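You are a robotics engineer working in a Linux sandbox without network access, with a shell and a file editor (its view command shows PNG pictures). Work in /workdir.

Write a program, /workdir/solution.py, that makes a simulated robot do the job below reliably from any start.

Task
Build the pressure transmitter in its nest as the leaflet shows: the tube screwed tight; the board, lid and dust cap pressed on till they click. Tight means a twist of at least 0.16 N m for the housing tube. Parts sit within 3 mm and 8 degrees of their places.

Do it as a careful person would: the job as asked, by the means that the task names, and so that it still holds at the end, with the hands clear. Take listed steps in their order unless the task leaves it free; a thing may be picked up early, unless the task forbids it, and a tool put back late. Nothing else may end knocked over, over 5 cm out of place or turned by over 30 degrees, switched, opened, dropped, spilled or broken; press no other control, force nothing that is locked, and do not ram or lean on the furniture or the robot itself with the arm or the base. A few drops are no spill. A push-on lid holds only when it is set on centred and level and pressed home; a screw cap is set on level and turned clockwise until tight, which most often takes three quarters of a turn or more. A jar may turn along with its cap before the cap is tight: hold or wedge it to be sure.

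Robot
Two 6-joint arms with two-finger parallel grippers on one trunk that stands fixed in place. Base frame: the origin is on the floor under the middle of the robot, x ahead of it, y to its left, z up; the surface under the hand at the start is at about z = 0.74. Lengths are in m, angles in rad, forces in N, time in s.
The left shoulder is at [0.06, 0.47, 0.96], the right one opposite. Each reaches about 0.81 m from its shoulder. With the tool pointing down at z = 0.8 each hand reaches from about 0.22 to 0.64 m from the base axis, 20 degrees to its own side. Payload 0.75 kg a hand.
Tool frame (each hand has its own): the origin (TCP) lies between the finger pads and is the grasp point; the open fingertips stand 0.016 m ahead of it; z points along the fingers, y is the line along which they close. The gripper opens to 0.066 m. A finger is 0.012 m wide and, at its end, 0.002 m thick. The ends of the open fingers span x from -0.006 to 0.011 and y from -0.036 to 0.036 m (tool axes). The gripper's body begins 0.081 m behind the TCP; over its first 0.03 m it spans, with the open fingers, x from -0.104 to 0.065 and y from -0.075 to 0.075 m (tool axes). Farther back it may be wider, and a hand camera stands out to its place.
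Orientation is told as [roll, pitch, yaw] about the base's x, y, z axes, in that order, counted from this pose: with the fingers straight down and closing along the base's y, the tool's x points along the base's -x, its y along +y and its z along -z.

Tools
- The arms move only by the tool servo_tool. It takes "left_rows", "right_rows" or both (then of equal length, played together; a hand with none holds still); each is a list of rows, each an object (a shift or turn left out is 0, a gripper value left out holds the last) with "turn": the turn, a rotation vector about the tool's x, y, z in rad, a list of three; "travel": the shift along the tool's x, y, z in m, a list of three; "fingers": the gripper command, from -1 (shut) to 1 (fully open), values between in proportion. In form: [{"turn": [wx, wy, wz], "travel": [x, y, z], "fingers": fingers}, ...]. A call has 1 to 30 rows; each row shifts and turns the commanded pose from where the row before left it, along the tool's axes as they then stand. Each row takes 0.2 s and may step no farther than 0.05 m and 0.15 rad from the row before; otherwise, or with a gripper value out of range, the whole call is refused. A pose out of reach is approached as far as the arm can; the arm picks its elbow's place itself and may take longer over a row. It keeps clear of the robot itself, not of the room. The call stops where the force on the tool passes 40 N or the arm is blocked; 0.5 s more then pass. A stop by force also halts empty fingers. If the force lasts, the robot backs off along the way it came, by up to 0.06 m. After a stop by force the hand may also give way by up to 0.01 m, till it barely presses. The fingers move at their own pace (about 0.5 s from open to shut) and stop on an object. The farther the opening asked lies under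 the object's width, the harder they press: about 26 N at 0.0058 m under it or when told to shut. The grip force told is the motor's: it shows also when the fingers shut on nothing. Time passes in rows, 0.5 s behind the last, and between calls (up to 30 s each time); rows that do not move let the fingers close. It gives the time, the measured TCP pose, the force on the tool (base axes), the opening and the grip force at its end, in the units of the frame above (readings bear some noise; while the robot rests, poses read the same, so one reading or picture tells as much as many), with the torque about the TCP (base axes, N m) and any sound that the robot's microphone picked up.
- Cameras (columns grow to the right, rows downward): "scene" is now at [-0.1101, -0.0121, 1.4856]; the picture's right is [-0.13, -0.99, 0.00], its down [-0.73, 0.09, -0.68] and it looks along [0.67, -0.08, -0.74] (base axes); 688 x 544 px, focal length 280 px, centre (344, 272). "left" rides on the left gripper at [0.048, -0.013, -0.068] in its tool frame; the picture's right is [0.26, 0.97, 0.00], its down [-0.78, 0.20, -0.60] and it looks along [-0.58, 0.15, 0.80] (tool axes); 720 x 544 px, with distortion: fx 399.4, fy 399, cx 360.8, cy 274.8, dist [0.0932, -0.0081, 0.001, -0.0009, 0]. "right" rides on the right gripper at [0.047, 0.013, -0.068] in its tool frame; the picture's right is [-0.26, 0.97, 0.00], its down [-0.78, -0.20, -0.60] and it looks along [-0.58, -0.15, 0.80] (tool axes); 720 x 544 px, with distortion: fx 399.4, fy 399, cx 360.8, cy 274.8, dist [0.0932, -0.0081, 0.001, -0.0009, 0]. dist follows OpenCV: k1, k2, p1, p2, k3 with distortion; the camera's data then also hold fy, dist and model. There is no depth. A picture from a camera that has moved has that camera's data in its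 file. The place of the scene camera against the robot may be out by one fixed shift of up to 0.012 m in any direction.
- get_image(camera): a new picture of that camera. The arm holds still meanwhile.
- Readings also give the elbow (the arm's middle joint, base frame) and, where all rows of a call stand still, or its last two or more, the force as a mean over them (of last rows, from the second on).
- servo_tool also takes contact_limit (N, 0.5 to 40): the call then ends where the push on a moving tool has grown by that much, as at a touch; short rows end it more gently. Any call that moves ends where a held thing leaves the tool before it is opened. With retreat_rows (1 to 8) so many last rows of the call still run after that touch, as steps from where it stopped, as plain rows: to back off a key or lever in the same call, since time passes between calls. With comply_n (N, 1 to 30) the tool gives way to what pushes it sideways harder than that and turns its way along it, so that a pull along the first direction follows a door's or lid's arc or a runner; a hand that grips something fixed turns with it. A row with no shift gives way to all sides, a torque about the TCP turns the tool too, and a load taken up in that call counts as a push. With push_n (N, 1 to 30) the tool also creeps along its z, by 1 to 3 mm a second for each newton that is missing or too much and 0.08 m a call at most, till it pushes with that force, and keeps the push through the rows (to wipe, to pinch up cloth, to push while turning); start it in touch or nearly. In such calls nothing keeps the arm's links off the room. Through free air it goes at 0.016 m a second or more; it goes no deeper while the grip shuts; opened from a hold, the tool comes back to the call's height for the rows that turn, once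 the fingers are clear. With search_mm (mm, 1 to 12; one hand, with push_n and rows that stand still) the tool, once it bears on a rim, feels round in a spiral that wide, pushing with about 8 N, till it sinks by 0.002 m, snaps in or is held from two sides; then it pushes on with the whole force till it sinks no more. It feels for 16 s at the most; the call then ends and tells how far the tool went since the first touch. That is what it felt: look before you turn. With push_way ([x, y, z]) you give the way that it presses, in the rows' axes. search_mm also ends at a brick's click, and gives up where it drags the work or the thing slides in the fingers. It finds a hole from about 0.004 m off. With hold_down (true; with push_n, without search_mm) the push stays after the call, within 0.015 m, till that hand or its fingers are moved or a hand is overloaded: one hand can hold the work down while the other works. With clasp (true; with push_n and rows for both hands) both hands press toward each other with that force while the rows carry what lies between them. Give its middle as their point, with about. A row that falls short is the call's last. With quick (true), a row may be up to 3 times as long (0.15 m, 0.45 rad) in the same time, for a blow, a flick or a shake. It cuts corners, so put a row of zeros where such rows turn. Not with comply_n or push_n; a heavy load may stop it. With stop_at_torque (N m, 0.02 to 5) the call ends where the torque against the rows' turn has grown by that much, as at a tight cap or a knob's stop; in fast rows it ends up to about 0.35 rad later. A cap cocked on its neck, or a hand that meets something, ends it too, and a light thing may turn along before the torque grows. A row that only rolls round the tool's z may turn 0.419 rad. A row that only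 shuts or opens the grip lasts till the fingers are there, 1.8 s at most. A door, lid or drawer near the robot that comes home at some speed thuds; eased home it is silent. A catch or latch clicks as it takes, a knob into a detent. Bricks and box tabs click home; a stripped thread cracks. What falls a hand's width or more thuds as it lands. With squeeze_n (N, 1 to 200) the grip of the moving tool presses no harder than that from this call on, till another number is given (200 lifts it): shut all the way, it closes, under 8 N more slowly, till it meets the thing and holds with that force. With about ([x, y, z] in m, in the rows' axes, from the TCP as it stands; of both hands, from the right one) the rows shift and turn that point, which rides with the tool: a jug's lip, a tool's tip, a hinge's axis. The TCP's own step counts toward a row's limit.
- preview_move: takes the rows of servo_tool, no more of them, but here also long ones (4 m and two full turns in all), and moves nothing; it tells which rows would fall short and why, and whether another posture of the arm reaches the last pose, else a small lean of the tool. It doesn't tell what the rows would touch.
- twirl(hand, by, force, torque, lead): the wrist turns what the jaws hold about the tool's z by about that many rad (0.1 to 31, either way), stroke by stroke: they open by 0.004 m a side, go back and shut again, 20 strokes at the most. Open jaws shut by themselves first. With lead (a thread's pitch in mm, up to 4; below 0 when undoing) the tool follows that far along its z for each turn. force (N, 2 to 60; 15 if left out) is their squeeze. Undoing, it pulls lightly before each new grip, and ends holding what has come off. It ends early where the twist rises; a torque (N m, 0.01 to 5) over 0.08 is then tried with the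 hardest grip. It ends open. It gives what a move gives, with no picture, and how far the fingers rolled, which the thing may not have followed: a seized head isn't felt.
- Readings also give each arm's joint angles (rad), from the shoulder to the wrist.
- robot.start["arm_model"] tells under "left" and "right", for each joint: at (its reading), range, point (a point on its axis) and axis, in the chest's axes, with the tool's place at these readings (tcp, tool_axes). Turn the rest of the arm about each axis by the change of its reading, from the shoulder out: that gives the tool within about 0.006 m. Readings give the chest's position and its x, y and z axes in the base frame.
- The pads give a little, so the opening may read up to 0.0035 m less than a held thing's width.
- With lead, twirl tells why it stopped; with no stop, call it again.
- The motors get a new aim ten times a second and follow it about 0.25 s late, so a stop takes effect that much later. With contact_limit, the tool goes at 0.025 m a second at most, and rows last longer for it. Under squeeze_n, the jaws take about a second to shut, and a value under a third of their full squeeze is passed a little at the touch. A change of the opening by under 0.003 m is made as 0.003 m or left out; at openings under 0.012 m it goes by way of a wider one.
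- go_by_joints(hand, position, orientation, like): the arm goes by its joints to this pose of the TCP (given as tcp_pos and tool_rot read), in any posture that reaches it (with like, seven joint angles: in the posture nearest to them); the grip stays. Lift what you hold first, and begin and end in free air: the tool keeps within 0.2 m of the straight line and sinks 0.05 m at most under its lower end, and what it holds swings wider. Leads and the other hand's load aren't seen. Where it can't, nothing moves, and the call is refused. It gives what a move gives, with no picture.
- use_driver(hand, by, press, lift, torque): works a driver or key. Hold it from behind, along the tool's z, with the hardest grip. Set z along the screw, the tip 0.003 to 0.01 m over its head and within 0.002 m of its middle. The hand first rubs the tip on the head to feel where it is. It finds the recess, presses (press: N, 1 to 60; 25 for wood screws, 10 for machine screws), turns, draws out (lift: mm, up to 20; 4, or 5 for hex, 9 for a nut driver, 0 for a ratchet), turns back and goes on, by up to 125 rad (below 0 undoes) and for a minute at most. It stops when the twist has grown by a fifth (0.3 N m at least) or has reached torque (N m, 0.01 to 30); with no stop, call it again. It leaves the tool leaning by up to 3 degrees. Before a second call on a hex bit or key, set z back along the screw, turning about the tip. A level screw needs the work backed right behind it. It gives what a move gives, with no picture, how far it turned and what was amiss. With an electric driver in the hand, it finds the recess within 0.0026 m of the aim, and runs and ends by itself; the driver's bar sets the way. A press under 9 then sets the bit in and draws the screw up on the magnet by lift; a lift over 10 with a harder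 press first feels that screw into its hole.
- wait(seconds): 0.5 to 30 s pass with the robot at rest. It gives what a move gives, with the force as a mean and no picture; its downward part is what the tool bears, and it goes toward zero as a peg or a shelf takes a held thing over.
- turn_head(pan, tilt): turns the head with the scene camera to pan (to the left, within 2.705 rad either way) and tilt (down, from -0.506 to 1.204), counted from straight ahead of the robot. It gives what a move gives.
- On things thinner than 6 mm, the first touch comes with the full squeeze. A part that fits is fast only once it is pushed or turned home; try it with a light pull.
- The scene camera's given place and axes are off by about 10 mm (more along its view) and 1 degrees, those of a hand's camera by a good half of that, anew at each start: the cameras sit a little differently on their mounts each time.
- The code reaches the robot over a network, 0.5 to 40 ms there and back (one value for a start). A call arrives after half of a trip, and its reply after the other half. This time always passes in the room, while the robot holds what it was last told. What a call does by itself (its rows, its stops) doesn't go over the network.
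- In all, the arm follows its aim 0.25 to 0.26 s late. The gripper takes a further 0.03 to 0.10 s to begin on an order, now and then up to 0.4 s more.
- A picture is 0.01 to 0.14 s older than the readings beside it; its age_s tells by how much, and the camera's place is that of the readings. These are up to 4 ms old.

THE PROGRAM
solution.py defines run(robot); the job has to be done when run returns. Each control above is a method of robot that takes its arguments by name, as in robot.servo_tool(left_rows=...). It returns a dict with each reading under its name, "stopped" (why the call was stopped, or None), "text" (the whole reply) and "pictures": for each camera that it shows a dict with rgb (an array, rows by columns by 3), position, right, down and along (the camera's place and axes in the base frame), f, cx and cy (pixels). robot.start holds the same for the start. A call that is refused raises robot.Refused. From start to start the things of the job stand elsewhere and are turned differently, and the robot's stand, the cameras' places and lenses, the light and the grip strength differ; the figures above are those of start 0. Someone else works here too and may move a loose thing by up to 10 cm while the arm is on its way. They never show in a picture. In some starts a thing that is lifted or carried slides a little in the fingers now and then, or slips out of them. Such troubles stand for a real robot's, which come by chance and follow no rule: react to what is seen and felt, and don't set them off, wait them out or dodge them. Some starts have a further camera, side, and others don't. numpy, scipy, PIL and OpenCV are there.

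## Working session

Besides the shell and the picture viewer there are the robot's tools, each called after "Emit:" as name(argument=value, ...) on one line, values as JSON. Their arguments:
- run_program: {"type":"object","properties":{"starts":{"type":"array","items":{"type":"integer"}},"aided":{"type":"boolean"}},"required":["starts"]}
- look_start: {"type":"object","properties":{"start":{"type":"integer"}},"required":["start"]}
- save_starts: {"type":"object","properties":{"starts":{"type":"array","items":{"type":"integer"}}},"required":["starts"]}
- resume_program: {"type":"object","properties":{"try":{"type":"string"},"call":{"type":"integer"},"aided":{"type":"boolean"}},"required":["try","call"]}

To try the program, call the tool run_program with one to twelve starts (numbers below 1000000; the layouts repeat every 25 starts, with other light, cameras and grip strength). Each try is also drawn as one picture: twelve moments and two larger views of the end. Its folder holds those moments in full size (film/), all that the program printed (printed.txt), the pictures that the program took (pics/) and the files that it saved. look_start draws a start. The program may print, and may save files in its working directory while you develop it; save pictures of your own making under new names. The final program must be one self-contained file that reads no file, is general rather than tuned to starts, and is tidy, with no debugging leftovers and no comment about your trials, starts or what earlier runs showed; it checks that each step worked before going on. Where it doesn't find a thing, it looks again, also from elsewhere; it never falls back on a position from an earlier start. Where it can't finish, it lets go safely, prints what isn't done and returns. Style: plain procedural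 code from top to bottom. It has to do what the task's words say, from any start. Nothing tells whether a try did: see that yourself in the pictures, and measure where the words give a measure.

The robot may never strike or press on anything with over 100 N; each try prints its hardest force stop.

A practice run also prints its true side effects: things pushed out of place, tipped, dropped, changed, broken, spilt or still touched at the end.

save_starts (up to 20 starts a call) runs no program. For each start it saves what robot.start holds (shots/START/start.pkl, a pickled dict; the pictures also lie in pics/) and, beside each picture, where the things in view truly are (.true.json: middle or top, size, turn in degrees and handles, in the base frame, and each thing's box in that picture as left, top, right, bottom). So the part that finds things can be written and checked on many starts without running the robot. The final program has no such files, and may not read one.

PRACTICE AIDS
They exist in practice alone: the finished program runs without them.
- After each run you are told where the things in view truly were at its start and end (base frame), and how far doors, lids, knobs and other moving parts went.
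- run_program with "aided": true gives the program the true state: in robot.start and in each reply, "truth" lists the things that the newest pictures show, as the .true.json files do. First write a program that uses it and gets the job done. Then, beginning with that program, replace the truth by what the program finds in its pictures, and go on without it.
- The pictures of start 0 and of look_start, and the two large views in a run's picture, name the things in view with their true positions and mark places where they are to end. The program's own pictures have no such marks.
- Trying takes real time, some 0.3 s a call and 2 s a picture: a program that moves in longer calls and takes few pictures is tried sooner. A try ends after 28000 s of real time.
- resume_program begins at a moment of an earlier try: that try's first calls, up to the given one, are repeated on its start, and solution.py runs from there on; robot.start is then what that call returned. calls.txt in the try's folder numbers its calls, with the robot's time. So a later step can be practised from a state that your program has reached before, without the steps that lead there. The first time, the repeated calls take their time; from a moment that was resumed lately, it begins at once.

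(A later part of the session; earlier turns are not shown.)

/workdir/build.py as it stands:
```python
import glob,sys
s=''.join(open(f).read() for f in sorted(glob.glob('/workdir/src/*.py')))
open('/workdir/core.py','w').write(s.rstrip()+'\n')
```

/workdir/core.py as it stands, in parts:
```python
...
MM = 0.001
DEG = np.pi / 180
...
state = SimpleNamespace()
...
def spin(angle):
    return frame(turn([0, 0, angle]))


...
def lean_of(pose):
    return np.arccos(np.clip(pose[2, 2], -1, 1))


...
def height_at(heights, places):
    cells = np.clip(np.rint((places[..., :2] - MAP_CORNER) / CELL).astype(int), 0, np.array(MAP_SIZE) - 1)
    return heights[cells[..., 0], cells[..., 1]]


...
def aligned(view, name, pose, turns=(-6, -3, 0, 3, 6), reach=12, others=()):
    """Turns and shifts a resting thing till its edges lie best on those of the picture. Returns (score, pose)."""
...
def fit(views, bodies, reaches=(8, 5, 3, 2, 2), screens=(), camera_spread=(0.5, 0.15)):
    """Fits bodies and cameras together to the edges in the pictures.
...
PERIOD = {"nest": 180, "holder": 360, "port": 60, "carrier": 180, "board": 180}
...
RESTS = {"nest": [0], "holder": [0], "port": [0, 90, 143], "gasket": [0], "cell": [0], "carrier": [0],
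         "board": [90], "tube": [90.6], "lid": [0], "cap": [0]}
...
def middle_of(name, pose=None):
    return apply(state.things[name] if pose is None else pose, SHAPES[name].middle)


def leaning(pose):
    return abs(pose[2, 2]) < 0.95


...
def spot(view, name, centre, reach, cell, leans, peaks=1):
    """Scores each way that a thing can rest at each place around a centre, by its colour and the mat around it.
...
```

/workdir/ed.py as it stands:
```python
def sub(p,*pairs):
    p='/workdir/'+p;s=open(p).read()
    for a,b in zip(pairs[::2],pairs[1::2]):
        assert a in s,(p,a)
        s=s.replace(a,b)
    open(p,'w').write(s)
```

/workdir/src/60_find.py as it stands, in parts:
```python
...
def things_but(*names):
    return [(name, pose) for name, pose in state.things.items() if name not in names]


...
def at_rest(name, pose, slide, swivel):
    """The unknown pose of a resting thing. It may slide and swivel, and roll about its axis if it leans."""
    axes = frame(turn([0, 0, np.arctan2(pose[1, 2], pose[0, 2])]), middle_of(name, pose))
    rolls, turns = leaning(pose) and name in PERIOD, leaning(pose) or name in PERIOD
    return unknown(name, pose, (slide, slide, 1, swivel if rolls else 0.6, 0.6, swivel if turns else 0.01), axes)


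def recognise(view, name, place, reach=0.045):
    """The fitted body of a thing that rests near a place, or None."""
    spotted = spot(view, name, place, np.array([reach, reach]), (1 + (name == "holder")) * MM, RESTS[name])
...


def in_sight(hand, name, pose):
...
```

```bash
cd /workdir && python3 - <<'EOF'
from ed import sub
sub('src/60_find.py',
'''    spotted = spot(view, name, place, np.array([reach, reach]), (1 + (name == "holder")) * MM, RESTS[name])
    guesses, bodies = [], []
    for score, pose in [pair for pair in spotted[:20] if pair[0] > max(0.25, spotted[0][0] - 0.35)]:
        turns = (-5, 0, 5) if name in PERIOD or leaning(pose) else (0,)
        rolls = np.array([-1, 0, 1]) * PERIOD[name] / 3 if name in ("port", "carrier") and leaning(pose) else (0,)
        guesses += [(score, *aligned(view, name, pose @ spin(roll * DEG), turns, 20, things_but(name)))
                    for roll in rolls]
    for score, _, pose in sorted(guesses, key=lambda guess: -guess[1] - 0.2 * guess[0])[:8]:
        bodies.append(at_rest(name, pose, 6, 8))
        fit([view], bodies[-1:], (5, 4, 3, 2, 2), things_but(name))
        bodies[-1].merit = bodies[-1].support + 0.3 * score
    best = max(bodies, key=lambda body: body.merit, default=None)
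    return best if best and best.support > 0.45 and best.count > 40 else None
''','''    spotted = spot(view, name, place, np.array([reach, reach]), (1 + (name == "holder")) * MM, RESTS[name])
    guesses, bodies, others = [], [], things_but(name)
    for score, pose in [pair for pair in spotted if pair[0] > max(0.1, spotted[0][0] - 0.45)]:
        rolls = (-20, 0, 20) if name == "port" and lean_of(pose) > 2 else (0,)
        guesses += [(score, *aligned(view, name, pose @ spin(roll * DEG), (0,), 32, others)) for roll in rolls]
    for score, _, pose in sorted(guesses, key=lambda guess: -guess[1] - 0.1 * guess[0])[:12]:
        turns = (-8, -4, 0, 4, 8) if name in PERIOD or leaning(pose) else (0,)
        body = at_rest(name, aligned(view, name, pose, turns, 12, others)[1], 6, 8)
        fit([view], [body], (5, 4, 3, 2, 2), others)
        if body.support > 0.45 and body.count > 40 and height_at(state.furniture, middle_of(name, body.pose)) < 0.12:
            bodies.append((body.support + 0.2 * score, body))
    return max(bodies, key=lambda pair: pair[0], default=(0, None))[1]
''')
EOF
python3 build.py; (python3 t11.py port '037*' > v/p1.txt &  python3 t11.py port '038*' > v/p2.txt; wait); cat v/p1.txt v/p2.txt > v/port.txt;  grep -v ' ok' v/port.txt; grep -v 'lean [01]/0' v/port.txt | grep ' ok';  grep " ok" v/port.txt| sed 's/.*sup \([0-9.]*\).*/\1/' | sort -n | tr '\n' ' '
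```

```text
037_start26 3 port NONE [0.571, 0.031, 0.76] 90
037_start26 2 port ok [ 5.  3. -1.] lean 90/90 dyaw 0 sup 0.83/322 2.8s 
037_start26 4 port ok [ 4.  1. -1.] lean 90/90 dyaw -0 sup 0.86/307 3.1s 
038_start33 1 port ok [ 4. -6. -2.] lean 143/143 dyaw 155 sup 0.75/224 3.1s 
038_start33 2 port ok [ 3. -5. -2.] lean 143/143 dyaw 155 sup 0.72/298 4.1s 
038_start33 3 port ok [ 3. -5. -2.] lean 143/143 dyaw 156 sup 0.79/261 3.7s 
038_start45 1 port ok [ 5. -3. -1.] lean 90/90 dyaw 90 sup 0.77/377 3.5s 
038_start45 2 port ok [ 5. -2. -2.] lean 90/90 dyaw 90 sup 0.76/380 4.0s 
038_start45 3 port ok [ 5. -4. -1.] lean 90/90 dyaw 89 sup 0.77/371 3.7s 
0.62 0.72 0.72 0.75 0.75 0.76 0.76 0.77 0.77 0.77 0.79 0.79 0.79 0.79 0.80 0.80 0.80 0.80 0.80 0.81 0.81 0.81 0.81 0.81 0.82 0.82 0.82 0.82 0.83 0.83 0.83 0.83 0.83 0.84 0.84 0.84 0.85 0.85 0.85 0.86 0.86 0.87 0.87 0.87 0.88 0.88 0.89 
```

```bash
cd /workdir && ls && wc -l src/*.py && cat build.py && cat src/10_head.py src/20_shapes.py
```

```text
__pycache__
build.py
bundle.pkl
bundle.py
ck.py
collect.py
core.py
crop.py
dev.py
dims.py
ed.py
errm.py
exp.py
fing.py
fing2.py
fing3.py
full.py
harness.py
jm.py
kin.py
lagdata.py
lagplot.py
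mont.py
nests.json
nests.py
ov.py
pic.py
pics
plot.py
prof.py
rp.py
runs
shapes.py
shots
solution.py
src
start0
stiff.py
summ.py
t1.py
t10.py
t11.py
t2.py
t3.py
t4.py
t5.py
t6.py
t7.py
t8.py
t9.py
tab.py
tru.py
txt.py
v
vis.py
   94 src/10_head.py
   72 src/20_shapes.py
  237 src/30_arm.py
  111 src/35_room.py
  238 src/40_vision.py
  138 src/45_colour.py
  122 src/50_calib.py
  120 src/60_find.py
  175 src/70_plan.py
  131 src/80_handle.py
  151 src/82_insert.py
   60 src/85_screw.py
  104 src/90_run.py
 1753 total
import glob,sys
s=''.join(open(f).read() for f in sorted(glob.glob('/workdir/src/*.py')))
open('/workdir/core.py','w').write(s.rstrip()+'\n')
"""Builds the pressure transmitter in its nest.

The arms are first calibrated on the nest, which is screwed to the bench. Each part is then found, gripped,
measured in the fingers by both hand cameras, set on the stack and checked there. Poses are 4x4 matrices in the
base frame, in metres; shapes are given in millimetres.
"""
import contextlib
import functools
import itertools
from types import SimpleNamespace

import cv2
import numpy as np
from scipy.optimize import least_squares
from scipy.spatial import ConvexHull
from scipy.spatial.transform import Rotation

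MM = 0.001
DEG = np.pi / 180
BENCH = 0.74
HANDS = ("left", "right")
OTHER = {"left": "right", "right": "left"}
SIDE = {"left": 1, "right": -1}
UP = np.array([0.0, 0.0, 1.0])

state = SimpleNamespace()


class Stuck(Exception):
    """The job cannot go on."""


class Lost(Exception):
    """The part in work is not where it was thought to be."""


# ---------------------------------------------------------------- poses

def turn(vector):
    return cv2.Rodrigues(np.array(vector, float))[0]


def frame(axes=np.eye(3), place=(0, 0, 0)):
    pose = np.eye(4)
    pose[:3, :3], pose[:3, 3] = axes, place
    return pose


def inverse(pose):
    return frame(pose[:3, :3].T, -pose[:3, :3].T @ pose[:3, 3])


def apply(pose, points):
    return np.asarray(points) @ pose[:3, :3].T + pose[:3, 3]


def shift(x=0.0, y=0.0, z=0.0):
    return frame(place=(x, y, z))


def spin(angle):
    return frame(turn([0, 0, angle]))


def nudge(change):
    """The pose of a shift and a rotation vector."""
    return frame(turn(change[3:6]), change[:3])


def change_of(pose):
    return np.r_[pose[:3, 3], Rotation.from_matrix(pose[:3, :3]).as_rotvec()]


def blend(start, end, share):
    rotation = change_of(inverse(start) @ end)[3:]
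    return frame(start[:3, :3] @ turn(rotation * share), start[:3, 3] + share * (end[:3, 3] - start[:3, 3]))


def yaw_of(pose):
    return np.arctan2(pose[1, 0], pose[0, 0])


def wrap(angle, period=2 * np.pi):
    return (angle + period / 2) % period - period / 2


def lean_of(pose):
    return np.arccos(np.clip(pose[2, 2], -1, 1))


def about(point, pose):
    """A motion that is made about a point instead of the origin."""
    return shift(*point) @ pose @ shift(*-point)


# ---------------------------------------------------------------- shapes

def lathe(profile, sides=36, at=(0, 0), phase=0.0):
    """The corners of a round solid, from (diameter, height) pairs."""
    a = phase + np.arange(sides) * 2 * np.pi / sides
    return np.vstack([np.c_[at[0] + d / 2 * np.cos(a), at[1] + d / 2 * np.sin(a), np.full(sides, z)]
                      for d, z in profile])


def disc(diameter, low, high, sides=36, at=(0, 0)):
    return lathe([(diameter, low), (diameter, high)], sides, at)


def hexagon(*profile):
    """A six-sided solid, from (width across flats, height) pairs."""
    return lathe([(flats / np.cos(30 * DEG), z) for flats, z in profile], 6, phase=30 * DEG)


def block(xs, ys, zs):
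    return np.array(list(itertools.product(xs, ys, zs)), float)


def shape(*solids, crease=56):
    """A union of convex solids: their face planes, and each edge with the two faces that meet in it.

    Edges show in a picture on the outline, and where the faces meet at more than the crease angle.
    """
    ends, faces, planes = [], [], []
    for corners in solids:
        hull = ConvexHull(corners * MM)
        equations = hull.equations
        planes.append(equations[np.unique(equations.round(6), axis=0, return_index=True)[1]])
        for i, j in np.ndindex(hull.neighbors.shape):
            k = hull.neighbors[i, j]
            if k > i and equations[i, :3] @ equations[k, :3] < 0.9999:
                ends.append(hull.points[np.delete(hull.simplices[i], j)])
                faces.append(equations[[i, k]])
    faces = np.array(faces)
    corners = np.vstack(solids) * MM
    middle = (corners.min(0) + corners.max(0)) / 2
    return SimpleNamespace(solids=[s * MM for s in solids], corners=corners, planes=planes, ends=np.array(ends),
                           faces=faces, sharp=(faces[:, 0, :3] * faces[:, 1, :3]).sum(1) < np.cos(crease * DEG),
                           middle=middle, radius=np.linalg.norm(corners - middle, axis=1).max())


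SHAPES = {
    "nest": shape(block((-54.9, 54.9), (-42, 42), (0, 8.2)), hexagon((59.1, 8.2), (59.1, 35.2)),
                  hexagon((41.7, 35.2), (41.7, 35.23)),
                  *[disc(9.6, 8.2, 11.5, 16, (x, y)) for x in (-45, 45) for y in (-32, 32)]),
    "holder": shape(block((-65, 65), (-30, 30), (0, 21.6)), disc(22.4, 21.6, 21.63, 24, (-36, 0)),
                    disc(15.9, 21.6, 30, 20, (10, 0)), disc(11, 30, 34.5, 20, (10, 0)),
                    block((30, 60), (-6, 6), (21.6, 30.4))),
    "port": shape(disc(20.8, 0, 17.9), hexagon((39.4, 17.9), (41.4, 19.2), (41.4, 32.9), (39.4, 34.2)),
                  lathe([(34.2, 34.2), (34.2, 42.9), (31.8, 44)]), lathe([(12.2, 44), (12.2, 50.8), (9.6, 52.2)], 24),
                  disc(2.6, 52.2, 52.23, 12), crease=40),
    "gasket": shape(lathe([(17.6 + 4.4 * np.cos(a), 2.2 + 2.2 * np.sin(a)) for a in np.arange(-3, 4) * 30 * DEG])),
    "cell": shape(lathe([(25.9, 0), (25.9, 13), (24.7, 13.6)]), disc(16.8, 13.6, 13.63), disc(8, 13.63, 13.66, 24)),
    "carrier": shape(disc(31.9, 0, 10.9), *[block((9.5 * s, 14.7 * s), (-3.95, 3.95), (10.9, 24.8)) for s in (-1, 1)]),
    "board": shape(block((-12, 12), (-0.8, 0.8), (0, 37.6))),
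    "tube": shape(lathe([(41.5, 0), (41.5, 11.4), (40, 12)]), disc(40, 12, 80), disc(34, 80, 80.03),
                  disc(35, -0.03, 0)),
    "lid": shape(disc(32, 0, 6.9), lathe([(39.7, 6.9), (39.7, 15.3), (36.8, 17)]),
                 lathe([(11.9, 17), (11.9, 28), (10.4, 28.8)], 24)),
    "cap": shape(lathe([(18.9, 0), (18.9, 0.9), (17.2, 14.7), (15.6, 15.7)])),
    "finger": shape(np.array([[-1.5, 0, 17], [8.5, 0, 17.8], [-1.5, 2, 17], [8.5, 2, 17.5], [-26, 7, -50],
                              [36, 7, -50], [-26, 30, -50], [36, 32, -50], [14.3, 17.3, -15]])),
}

# The three straight edges that the hand's camera sees of a fingertip, in the tool frame with the fingers shut.
TIP_EDGES = MM * np.array([[(0.5, -0.09, 17.25), (6.5, 0.03, 17.48)], [(-3.31, 0.24, 13.8), (-13.69, 3.13, -15)],
                           [(8.29, 3.11, 14.55), (12.94, 13.05, -8.4)]])
```

```bash
cd /workdir && cat src/30_arm.py src/35_room.py
```

```text
# ---------------------------------------------------------------- arms
# Joints: waist, shoulder, elbow, forearm roll, wrist pitch, wrist roll, counted alike for both arms.

SHOULDER = {hand: np.array([0.06, 0.47 * SIDE[hand], 0.96]) for hand in HANDS}
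UPPER_ARM, FOREARM, HAND_LENGTH = np.array([0.05955, 0, 0.3]), 0.3, 0.2
DOWN = np.diag([-1.0, 1.0, -1.0])
FLANGE = turn([0, -np.pi / 2, 0]) @ DOWN
LOWEST = np.array([-1.8, -1.0, 0.47, -2.6, 0.22, -2.9])
HIGHEST = np.array([1.8, 1.19, 2.9, 2.6, 2.1, 2.9])
STIFFNESS = np.array([250.0, 280.0, 230.0, 25.0, 45.0, 10.0])
MIRROR = {hand: np.array([-side, 1, 1, -side, 1, -side]) for hand, side in SIDE.items()}
OPEN = 0.066
PINCH = np.array([3.5, 0, 16]) * MM


def chain(hand, joints):
    """The tool's pose, the joints' axes and a point on each."""
    axes, points = [], []
    rotation, place = np.eye(3), SHOULDER[hand]
    links = (np.zeros(3), UPPER_ARM, [FOREARM, 0, 0], np.zeros(3), np.zeros(3), [HAND_LENGTH, 0, 0])
    for axis, angle, link in zip((2, 1, 1, 0, 1, 0), joints - [0, 0, np.pi / 2, 0, 0, 0], links):
        axes.append(rotation[:, axis])
        points.append(place)
        rotation = rotation @ turn(np.eye(3)[axis] * angle)
        place = place + rotation @ link
    return frame(rotation @ FLANGE, place), np.array(axes), np.array(points)


def jacobian(hand, joints, point):
    _, axes, points = chain(hand, joints)
    return np.vstack([np.cross(axes, point - points).T, axes.T])


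def solve_joints(hand, poses):
    """The joint angles for one tool pose or many; out of reach the elbow reads 0."""
    wrist = poses[..., :3, 3] - HAND_LENGTH * poses[..., :3, 2] - SHOULDER[hand]
    waist = np.arctan2(wrist[..., 1], wrist[..., 0])
    span, upper = np.linalg.norm(wrist, axis=-1), np.linalg.norm(UPPER_ARM)
    bend = np.arccos(np.clip((span ** 2 - upper ** 2 - FOREARM ** 2) / (2 * upper * FOREARM), -1, 1))
    crook = np.arctan2(UPPER_ARM[0], UPPER_ARM[2])
    shoulder = np.arccos(wrist[..., 2] / span) - crook - np.arctan2(FOREARM * np.sin(bend),
                                                                    upper + FOREARM * np.cos(bend))
    elbow = bend + crook
    forearm = Rotation.from_euler("ZY", np.c_[waist.ravel(), (shoulder + elbow).ravel() - np.pi / 2]).inv()
    m = forearm.as_matrix().reshape(waist.shape + (3, 3)) @ poses[..., :3, :3] @ FLANGE.T
    return np.stack([waist, shoulder, np.where(bend > 0, elbow, 0), np.arctan2(m[..., 1, 0], -m[..., 2, 0]),
                     np.arccos(np.clip(m[..., 0, 0], -1, 1)), np.arctan2(m[..., 0, 1], m[..., 0, 2])], -1)


def levers(hand, joints):
    """How far the hand's weight hangs out from each joint."""
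    tool = chain(hand, joints)[0]
    return -jacobian(hand, joints, apply(tool, [0, 0, -0.12]))[2]


def true_joints(hand, joints, errors=None):
    """The links' angles at these motor readings: each is off by a constant and sags with its lever."""
    errors = state.errors[hand] if errors is None else errors
    return joints + errors[:6] + errors[6:12] * (levers(hand, joints) - [0, 0.4, 0.25, 0, 0, 0])


def motor_joints(hand, tool):
    joints = solve_joints(hand, tool)
    motors = joints - state.errors[hand][:6]
    return np.clip(motors - (true_joints(hand, motors) - joints), -3, HIGHEST + 0.03)


def read_pose(reply, hand):
    return frame(Rotation.from_euler("xyz", reply[hand + "_tool_rot"]).as_matrix() @ DOWN, reply[hand + "_tcp_pos"])


def read_joints(hand):
    """The motors' angles: their coarse readings, refined by the tool's pose."""
    joints = np.delete(state.reply[hand + "_joint angles"], 2) * MIRROR[hand]
    rough, read = chain(hand, joints)[0], read_pose(state.reply, hand)
    miss = np.r_[read[:3, 3] - rough[:3, 3], change_of(read @ inverse(rough))[3:]]
    weights = np.array([8, 8, 8, 0.6, 0.6, 0.6])
    rates = weights[:, None] * jacobian(hand, joints, rough[:3, 3])
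    return joints + np.linalg.solve(rates.T @ rates + np.eye(6), rates.T @ (weights * miss))


def tool_pose(hand):
    return chain(hand, true_joints(hand, read_joints(hand)))[0]


def opening(hand):
    return state.reply[hand + "_opening"]


def reachable(hand, poses):
    joints = solve_joints(hand, poses) - state.errors[hand][:6]
    return ((joints > LOWEST) & (joints < HIGHEST)).all(-1)


def bearing(hand, point):
    return np.arctan2(point[1] - SHOULDER[hand][1], point[0] - SHOULDER[hand][0])


def slanted(heading, slant, place=(0, 0, 0)):
    """A tool pose whose fingers lean from straight down toward a heading, the camera behind them."""
    return frame(turn([0, 0, heading]) @ turn([0, -slant, 0]) @ DOWN, place)


def play(hand, aims, step=0.03, fingers=None, **options):
    """Sends the motors through these joint aims. The commanded pose is kept track of."""
    rows, joints = [], state.aim[hand]
    pose = chain(hand, joints)[0]
    for aim in aims:
        count = 1
        while True:
            poses = [chain(hand, joints + (aim - joints) * (i + 1) / count)[0] for i in range(count)]
            moves = np.array([change_of(inverse(a) @ b) for a, b in zip([pose] + poses, poses)])
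            excess = max(np.linalg.norm(moves[:, :3], axis=1).max() / step,
                         np.linalg.norm(moves[:, 3:], axis=1).max() / min(0.14, 6 * step))
            if excess <= 1:
                break
            count = int(np.ceil(count * excess))
        rows += [{"travel": move[:3].tolist(), "turn": move[3:].tolist()} for move in moves]
        joints, pose = aim, poses[-1]
    if fingers is not None:
        rows[0]["fingers"] = float(np.clip(2 * fingers / OPEN - 1, -1, 1))
    state.aim[hand], way = joints, joints - state.aim[hand]
    for first in range(0, len(rows), 30):
        state.reply = state.robot.servo_tool(**{hand + "_rows": rows[first:first + 30]}, **options)
        state.clicks += any(sound in state.reply["text"].partition("heard:")[2] for sound in ("snap", "click"))
        if state.reply["stopped"]:
            state.aim[hand] = read_joints(hand)
            if "left the tool" in state.reply["stopped"] and hand in state.held:
                raise Lost
            return False
        if "out of reach" in state.reply["text"]:
            state.aim[hand] = aim_for(hand, read_joints(hand), way)
            return False
    return True


def give(hand, joints, force):
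    """How far the joints yield to a force on the fingertips."""
    return jacobian(hand, joints, apply(chain(hand, joints)[0], PINCH))[:3].T @ force / STIFFNESS


def lags(hand, joints):
    """How far each joint trails its aim while it slides backward (row 0) and forward (row 1)."""
    lever = levers(hand, joints)
    weight = PARTS[state.held[hand][0]].weight if hand in state.held else 0
    return (MM * np.array([[3, 72 * lever[1], 16, 3.5, 6, 4.5], [-2.5, 14 * lever[1], -3, -3.5, -6, -4.5]])
            + give(hand, joints, -weight * UP) + state.lag_change[hand])


def learn_lags(hand, goal, way):
    miss = np.clip(read_joints(hand) - goal, -5 * MM, 5 * MM)
    state.lag_change[hand] = np.clip(state.lag_change[hand] + 0.3 * np.array([miss * (way < 0), miss * (way > 0)]),
                                     -15 * MM, 15 * MM)


def aim_for(hand, goal, way):
    """An aim that leads each moving joint by its friction, and leaves the others in the middle of their play."""
    back, forward = lags(hand, goal)
    return goal - (back + forward + np.sign(way) * (forward - back)) / 2


def follow(hand, goals, step=0.03, **options):
    """Takes the motors through these joint goals."""
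    aims = [aim_for(hand, goal, goal - last) for last, goal in zip([read_joints(hand)] + goals, goals)]
    return play(hand, aims + aims[-1:], step, **options)


def glide(hand, goal, step=0.03, **options):
    """Moves the tool along a straight line."""
    start = tool_pose(hand)
    move = change_of(inverse(start) @ goal)
    count = int(max(np.linalg.norm(move[:3]) / step, np.linalg.norm(move[3:]) / min(0.14, 6 * step)) * 1.15) + 1
    return follow(hand, [motor_joints(hand, blend(start, goal, (i + 1) / count)) for i in range(count)], step,
                  **options)


def miss_of(hand, goal, point):
    """The shift of a point of the tool, and the turn, that are left to a goal pose."""
    tool = tool_pose(hand)
    return np.r_[apply(goal, point) - apply(tool, point), change_of(goal @ inverse(tool))[3:]]


def inch(hand, goal, point, push=0.0, learn=True):
    """One small step, with a push downward. Joints that would hardly move stay, and the others make up for them."""
    joints = read_joints(hand)
    weights = 1 / (MM * np.array([0.15, 0.15, 0.5, 8, 8, 8]))
    rates = weights[:, None] * jacobian(hand, true_joints(hand, joints), apply(tool_pose(hand), point))
    miss = weights * np.clip(miss_of(hand, goal, point), *np.outer([-1, 1], np.repeat([8 * MM, 5 * DEG], 3)))
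    free = np.ones(6, bool)
    for least in ([0, 0, 8, 0, 0, 0], [1.2, 1.5, 0, 0, 0, 0], [0, 0, 0, 1, 1, 6], np.zeros(6)):
        move = np.zeros(6)
        move[free] = np.linalg.lstsq(rates[:, free], miss, rcond=None)[0]
        free &= np.abs(move) >= MM * np.array(least)
    aim = aim_for(hand, joints + move, move) + give(hand, joints, -push * UP)
    done = play(hand, [aim, aim])
    if done and learn:
        learn_lags(hand, joints + move, move)
    return done


def settle(hand, goal, point=PINCH, within=0.6 * MM, tries=10):
    """Brings a point of the tool to rest on its goal. Each try scatters anew, so the wish is eased as they go."""
    for count in range(tries):
        miss = miss_of(hand, goal, point)
        if np.linalg.norm(miss * [1, 1, 0.4, 0.02, 0.02, 0.02]) < within * (1 + count / tries):
            break
        if not inch(hand, goal, point):
            return False
    return np.linalg.norm(miss_of(hand, goal, point)[:3]) < 4 * MM


def bear(hand, push, torque=0.0):
    """Stays in place, bearing down with a force and twisting clockwise about the upright with a torque."""
    joints = read_joints(hand)
    yielded = give(hand, joints, -push * UP) - chain(hand, joints)[1][:, 2] * torque / STIFFNESS
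    return play(hand, [aim_for(hand, joints, np.where(np.abs(yielded) > 2 * MM, yielded, 0)) + yielded] * 3)


def set_fingers(hand, width, squeeze=200):
    return play(hand, [state.aim[hand]], fingers=width, squeeze_n=squeeze)


def swing(hand, goal):
    """Goes by the joints through free air. This also fixes the commanded pose anew."""
    joints = motor_joints(hand, goal)
    joints = joints - lags(hand, joints).mean(0)
    pose = chain(hand, joints)[0]
    try:
        state.reply = state.robot.go_by_joints(
            hand=hand, position=pose[:3, 3].tolist(), like=np.insert(joints * MIRROR[hand], 2, 0).tolist(),
            orientation=Rotation.from_matrix(pose[:3, :3] @ DOWN).as_euler("xyz").tolist())
    except state.robot.Refused:
        return follow(hand, [joints])
    state.aim[hand] = read_joints(hand) if state.reply["stopped"] else joints
    return not state.reply["stopped"]


# ---------------------------------------------------------------- keeping clear
# The room is a map of heights over the bench. It includes the plate on which the arms stand.

CELL, MAP_CORNER, MAP_SIZE = 2 * MM, np.array([0.0, -0.8]), (500, 800)
CLUTTER = 0.065
PLATE_FRONT, PLATE_HEIGHT = 0.174, 0.1


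def along_edges(solid, gap):
    return np.vstack([np.linspace(a, b, int(np.linalg.norm(b - a) / gap) + 2) for a, b in solid.ends])


FINGER_POINTS = along_edges(SHAPES["finger"], 9 * MM)
BODY_POINTS = along_edges(shape(block((-30, 36), (-75, 75), (-110, -81)), block((-105, -55), (-22, 22), (-135, -88)),
                                block((36, 66), (-26, 26), (-95, -64)), block((-35, 35), (-35, 35), (-230, -110))),
                          25 * MM)


def height_at(heights, places):
    cells = np.clip(np.rint((places[..., :2] - MAP_CORNER) / CELL).astype(int), 0, np.array(MAP_SIZE) - 1)
    return heights[cells[..., 0], cells[..., 1]]


def disc_of(radius, cell=CELL):
    return cv2.getStructuringElement(cv2.MORPH_ELLIPSE, (2 * int(round(radius / cell)) + 1,) * 2)


def finger_poses(tool, width):
    return [tool @ frame(np.diag([1.0, side, 1.0]), (0, side * width / 2, 0)) for side in (-1, 1)]


def finger_points(*widths):
    return np.vstack([apply(pose, FINGER_POINTS) for width in widths for pose in finger_poses(np.eye(4), width)])


def hand_points(width):
    return np.vstack([finger_points(width), BODY_POINTS])


def height_map(skip=(), beside=None, floor=0.0):
    """The heights of the furniture, of the things but those skipped, and of the arm that another moves beside."""
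    solids = [apply(pose, solid) for name, pose in state.things.items() if name not in skip
              for solid in SHAPES[name].solids]
    if beside:
        tool = tool_pose(beside)
        arm = [end + block((-1, 1), (-1, 1), (0, 10)) * 0.05 for end in (SHOULDER[beside], apply(tool, [0, 0, -0.2]))]
        solids += [np.vstack(arm), apply(tool, hand_points(OPEN))]
    heights = np.zeros(MAP_SIZE, np.float32)
    for corners in sorted(solids, key=lambda corners: corners[:, 2].max()):
        cells = np.rint((corners[:, :2] - MAP_CORNER) / CELL).astype(np.int32)
        cv2.fillConvexPoly(heights, cv2.convexHull(cells[:, ::-1].copy()), corners[:, 2].max() - BENCH)
    return np.maximum(np.maximum(heights, state.furniture), floor)


def headroom(heights, poses, points, margin):
    """How far these points of the tool stay above what lies within a margin beside them, for each pose."""
    heights = cv2.dilate(heights, disc_of(margin))
    poses, points = poses.astype(np.float32), points.astype(np.float32)
    places = points @ np.swapaxes(poses[..., :3, :3], -1, -2) + poses[..., None, :3, 3]
    rows, columns = (np.clip((places[..., i] - float(MAP_CORNER[i])) / CELL + 0.5, 0, MAP_SIZE[i] - 1).astype(np.int16)
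                     for i in (0, 1))
    return (places[..., 2] - BENCH - heights[rows, columns]).min(-1)


def moving_points(hand):
    points = hand_points(opening(hand))
    if hand in state.held:
        name, in_tool = state.held[hand]
        points = np.vstack([points, apply(in_tool, SHAPES[name].corners)])
    return points


def raised(hand, pose, lift):
    """A pose that is lifted, and drawn in as far as is needed to stay in reach."""
    out = bearing(hand, pose[:3, 3])
    for draw in np.linspace(0, 0.6, 5) * lift:
        lifted = shift(-draw * np.cos(out), -draw * np.sin(out), lift) @ pose
        if motor_joints(hand, lifted)[2] > LOWEST[2] + 0.1:
            break
    return lifted


def travel(hand, goal, floor=CLUTTER):
    """Goes to a pose over everything in the way. The way is lifted at both ends as far as is needed."""
    heights, points = height_map(beside=OTHER[hand], floor=floor), moving_points(hand)
    start, best = tool_pose(hand), None
    for lifts in sorted(itertools.product((0, 0.015, 0.03, 0.05, 0.08, 0.12, 0.17), repeat=2), key=sum):
        ends = [raised(hand, pose, lift) for pose, lift in zip((start, goal), lifts)]
        way = np.linspace(*(motor_joints(hand, end) for end in ends), 20)
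        poses = np.array([chain(hand, true_joints(hand, joints))[0] for joints in way])
        room = headroom(heights, poses, points, 12 * MM).min()
        if way[:, 2].min() > LOWEST[2] - 0.15 and (best is None or room > best[0] + MM):
            best = room, ends
            if room > 10 * MM:
                break
    if best is None or best[0] < 0:
        return False
    first, last = best[1]
    stops = blend(start, first, 0.5), first, last, blend(last, goal, 0.5), goal
    return follow(hand, [motor_joints(hand, pose) for pose in stops])


def parking(hand):
    return slanted(-0.15 * SIDE[hand], 0, (0.3, 0.45 * SIDE[hand], 1.0))


def park(*hands):
    for hand in hands:
        if np.linalg.norm(tool_pose(hand)[:3, 3] - parking(hand)[:3, 3]) > 0.03 and travel(hand, parking(hand)):
            swing(hand, parking(hand))
```

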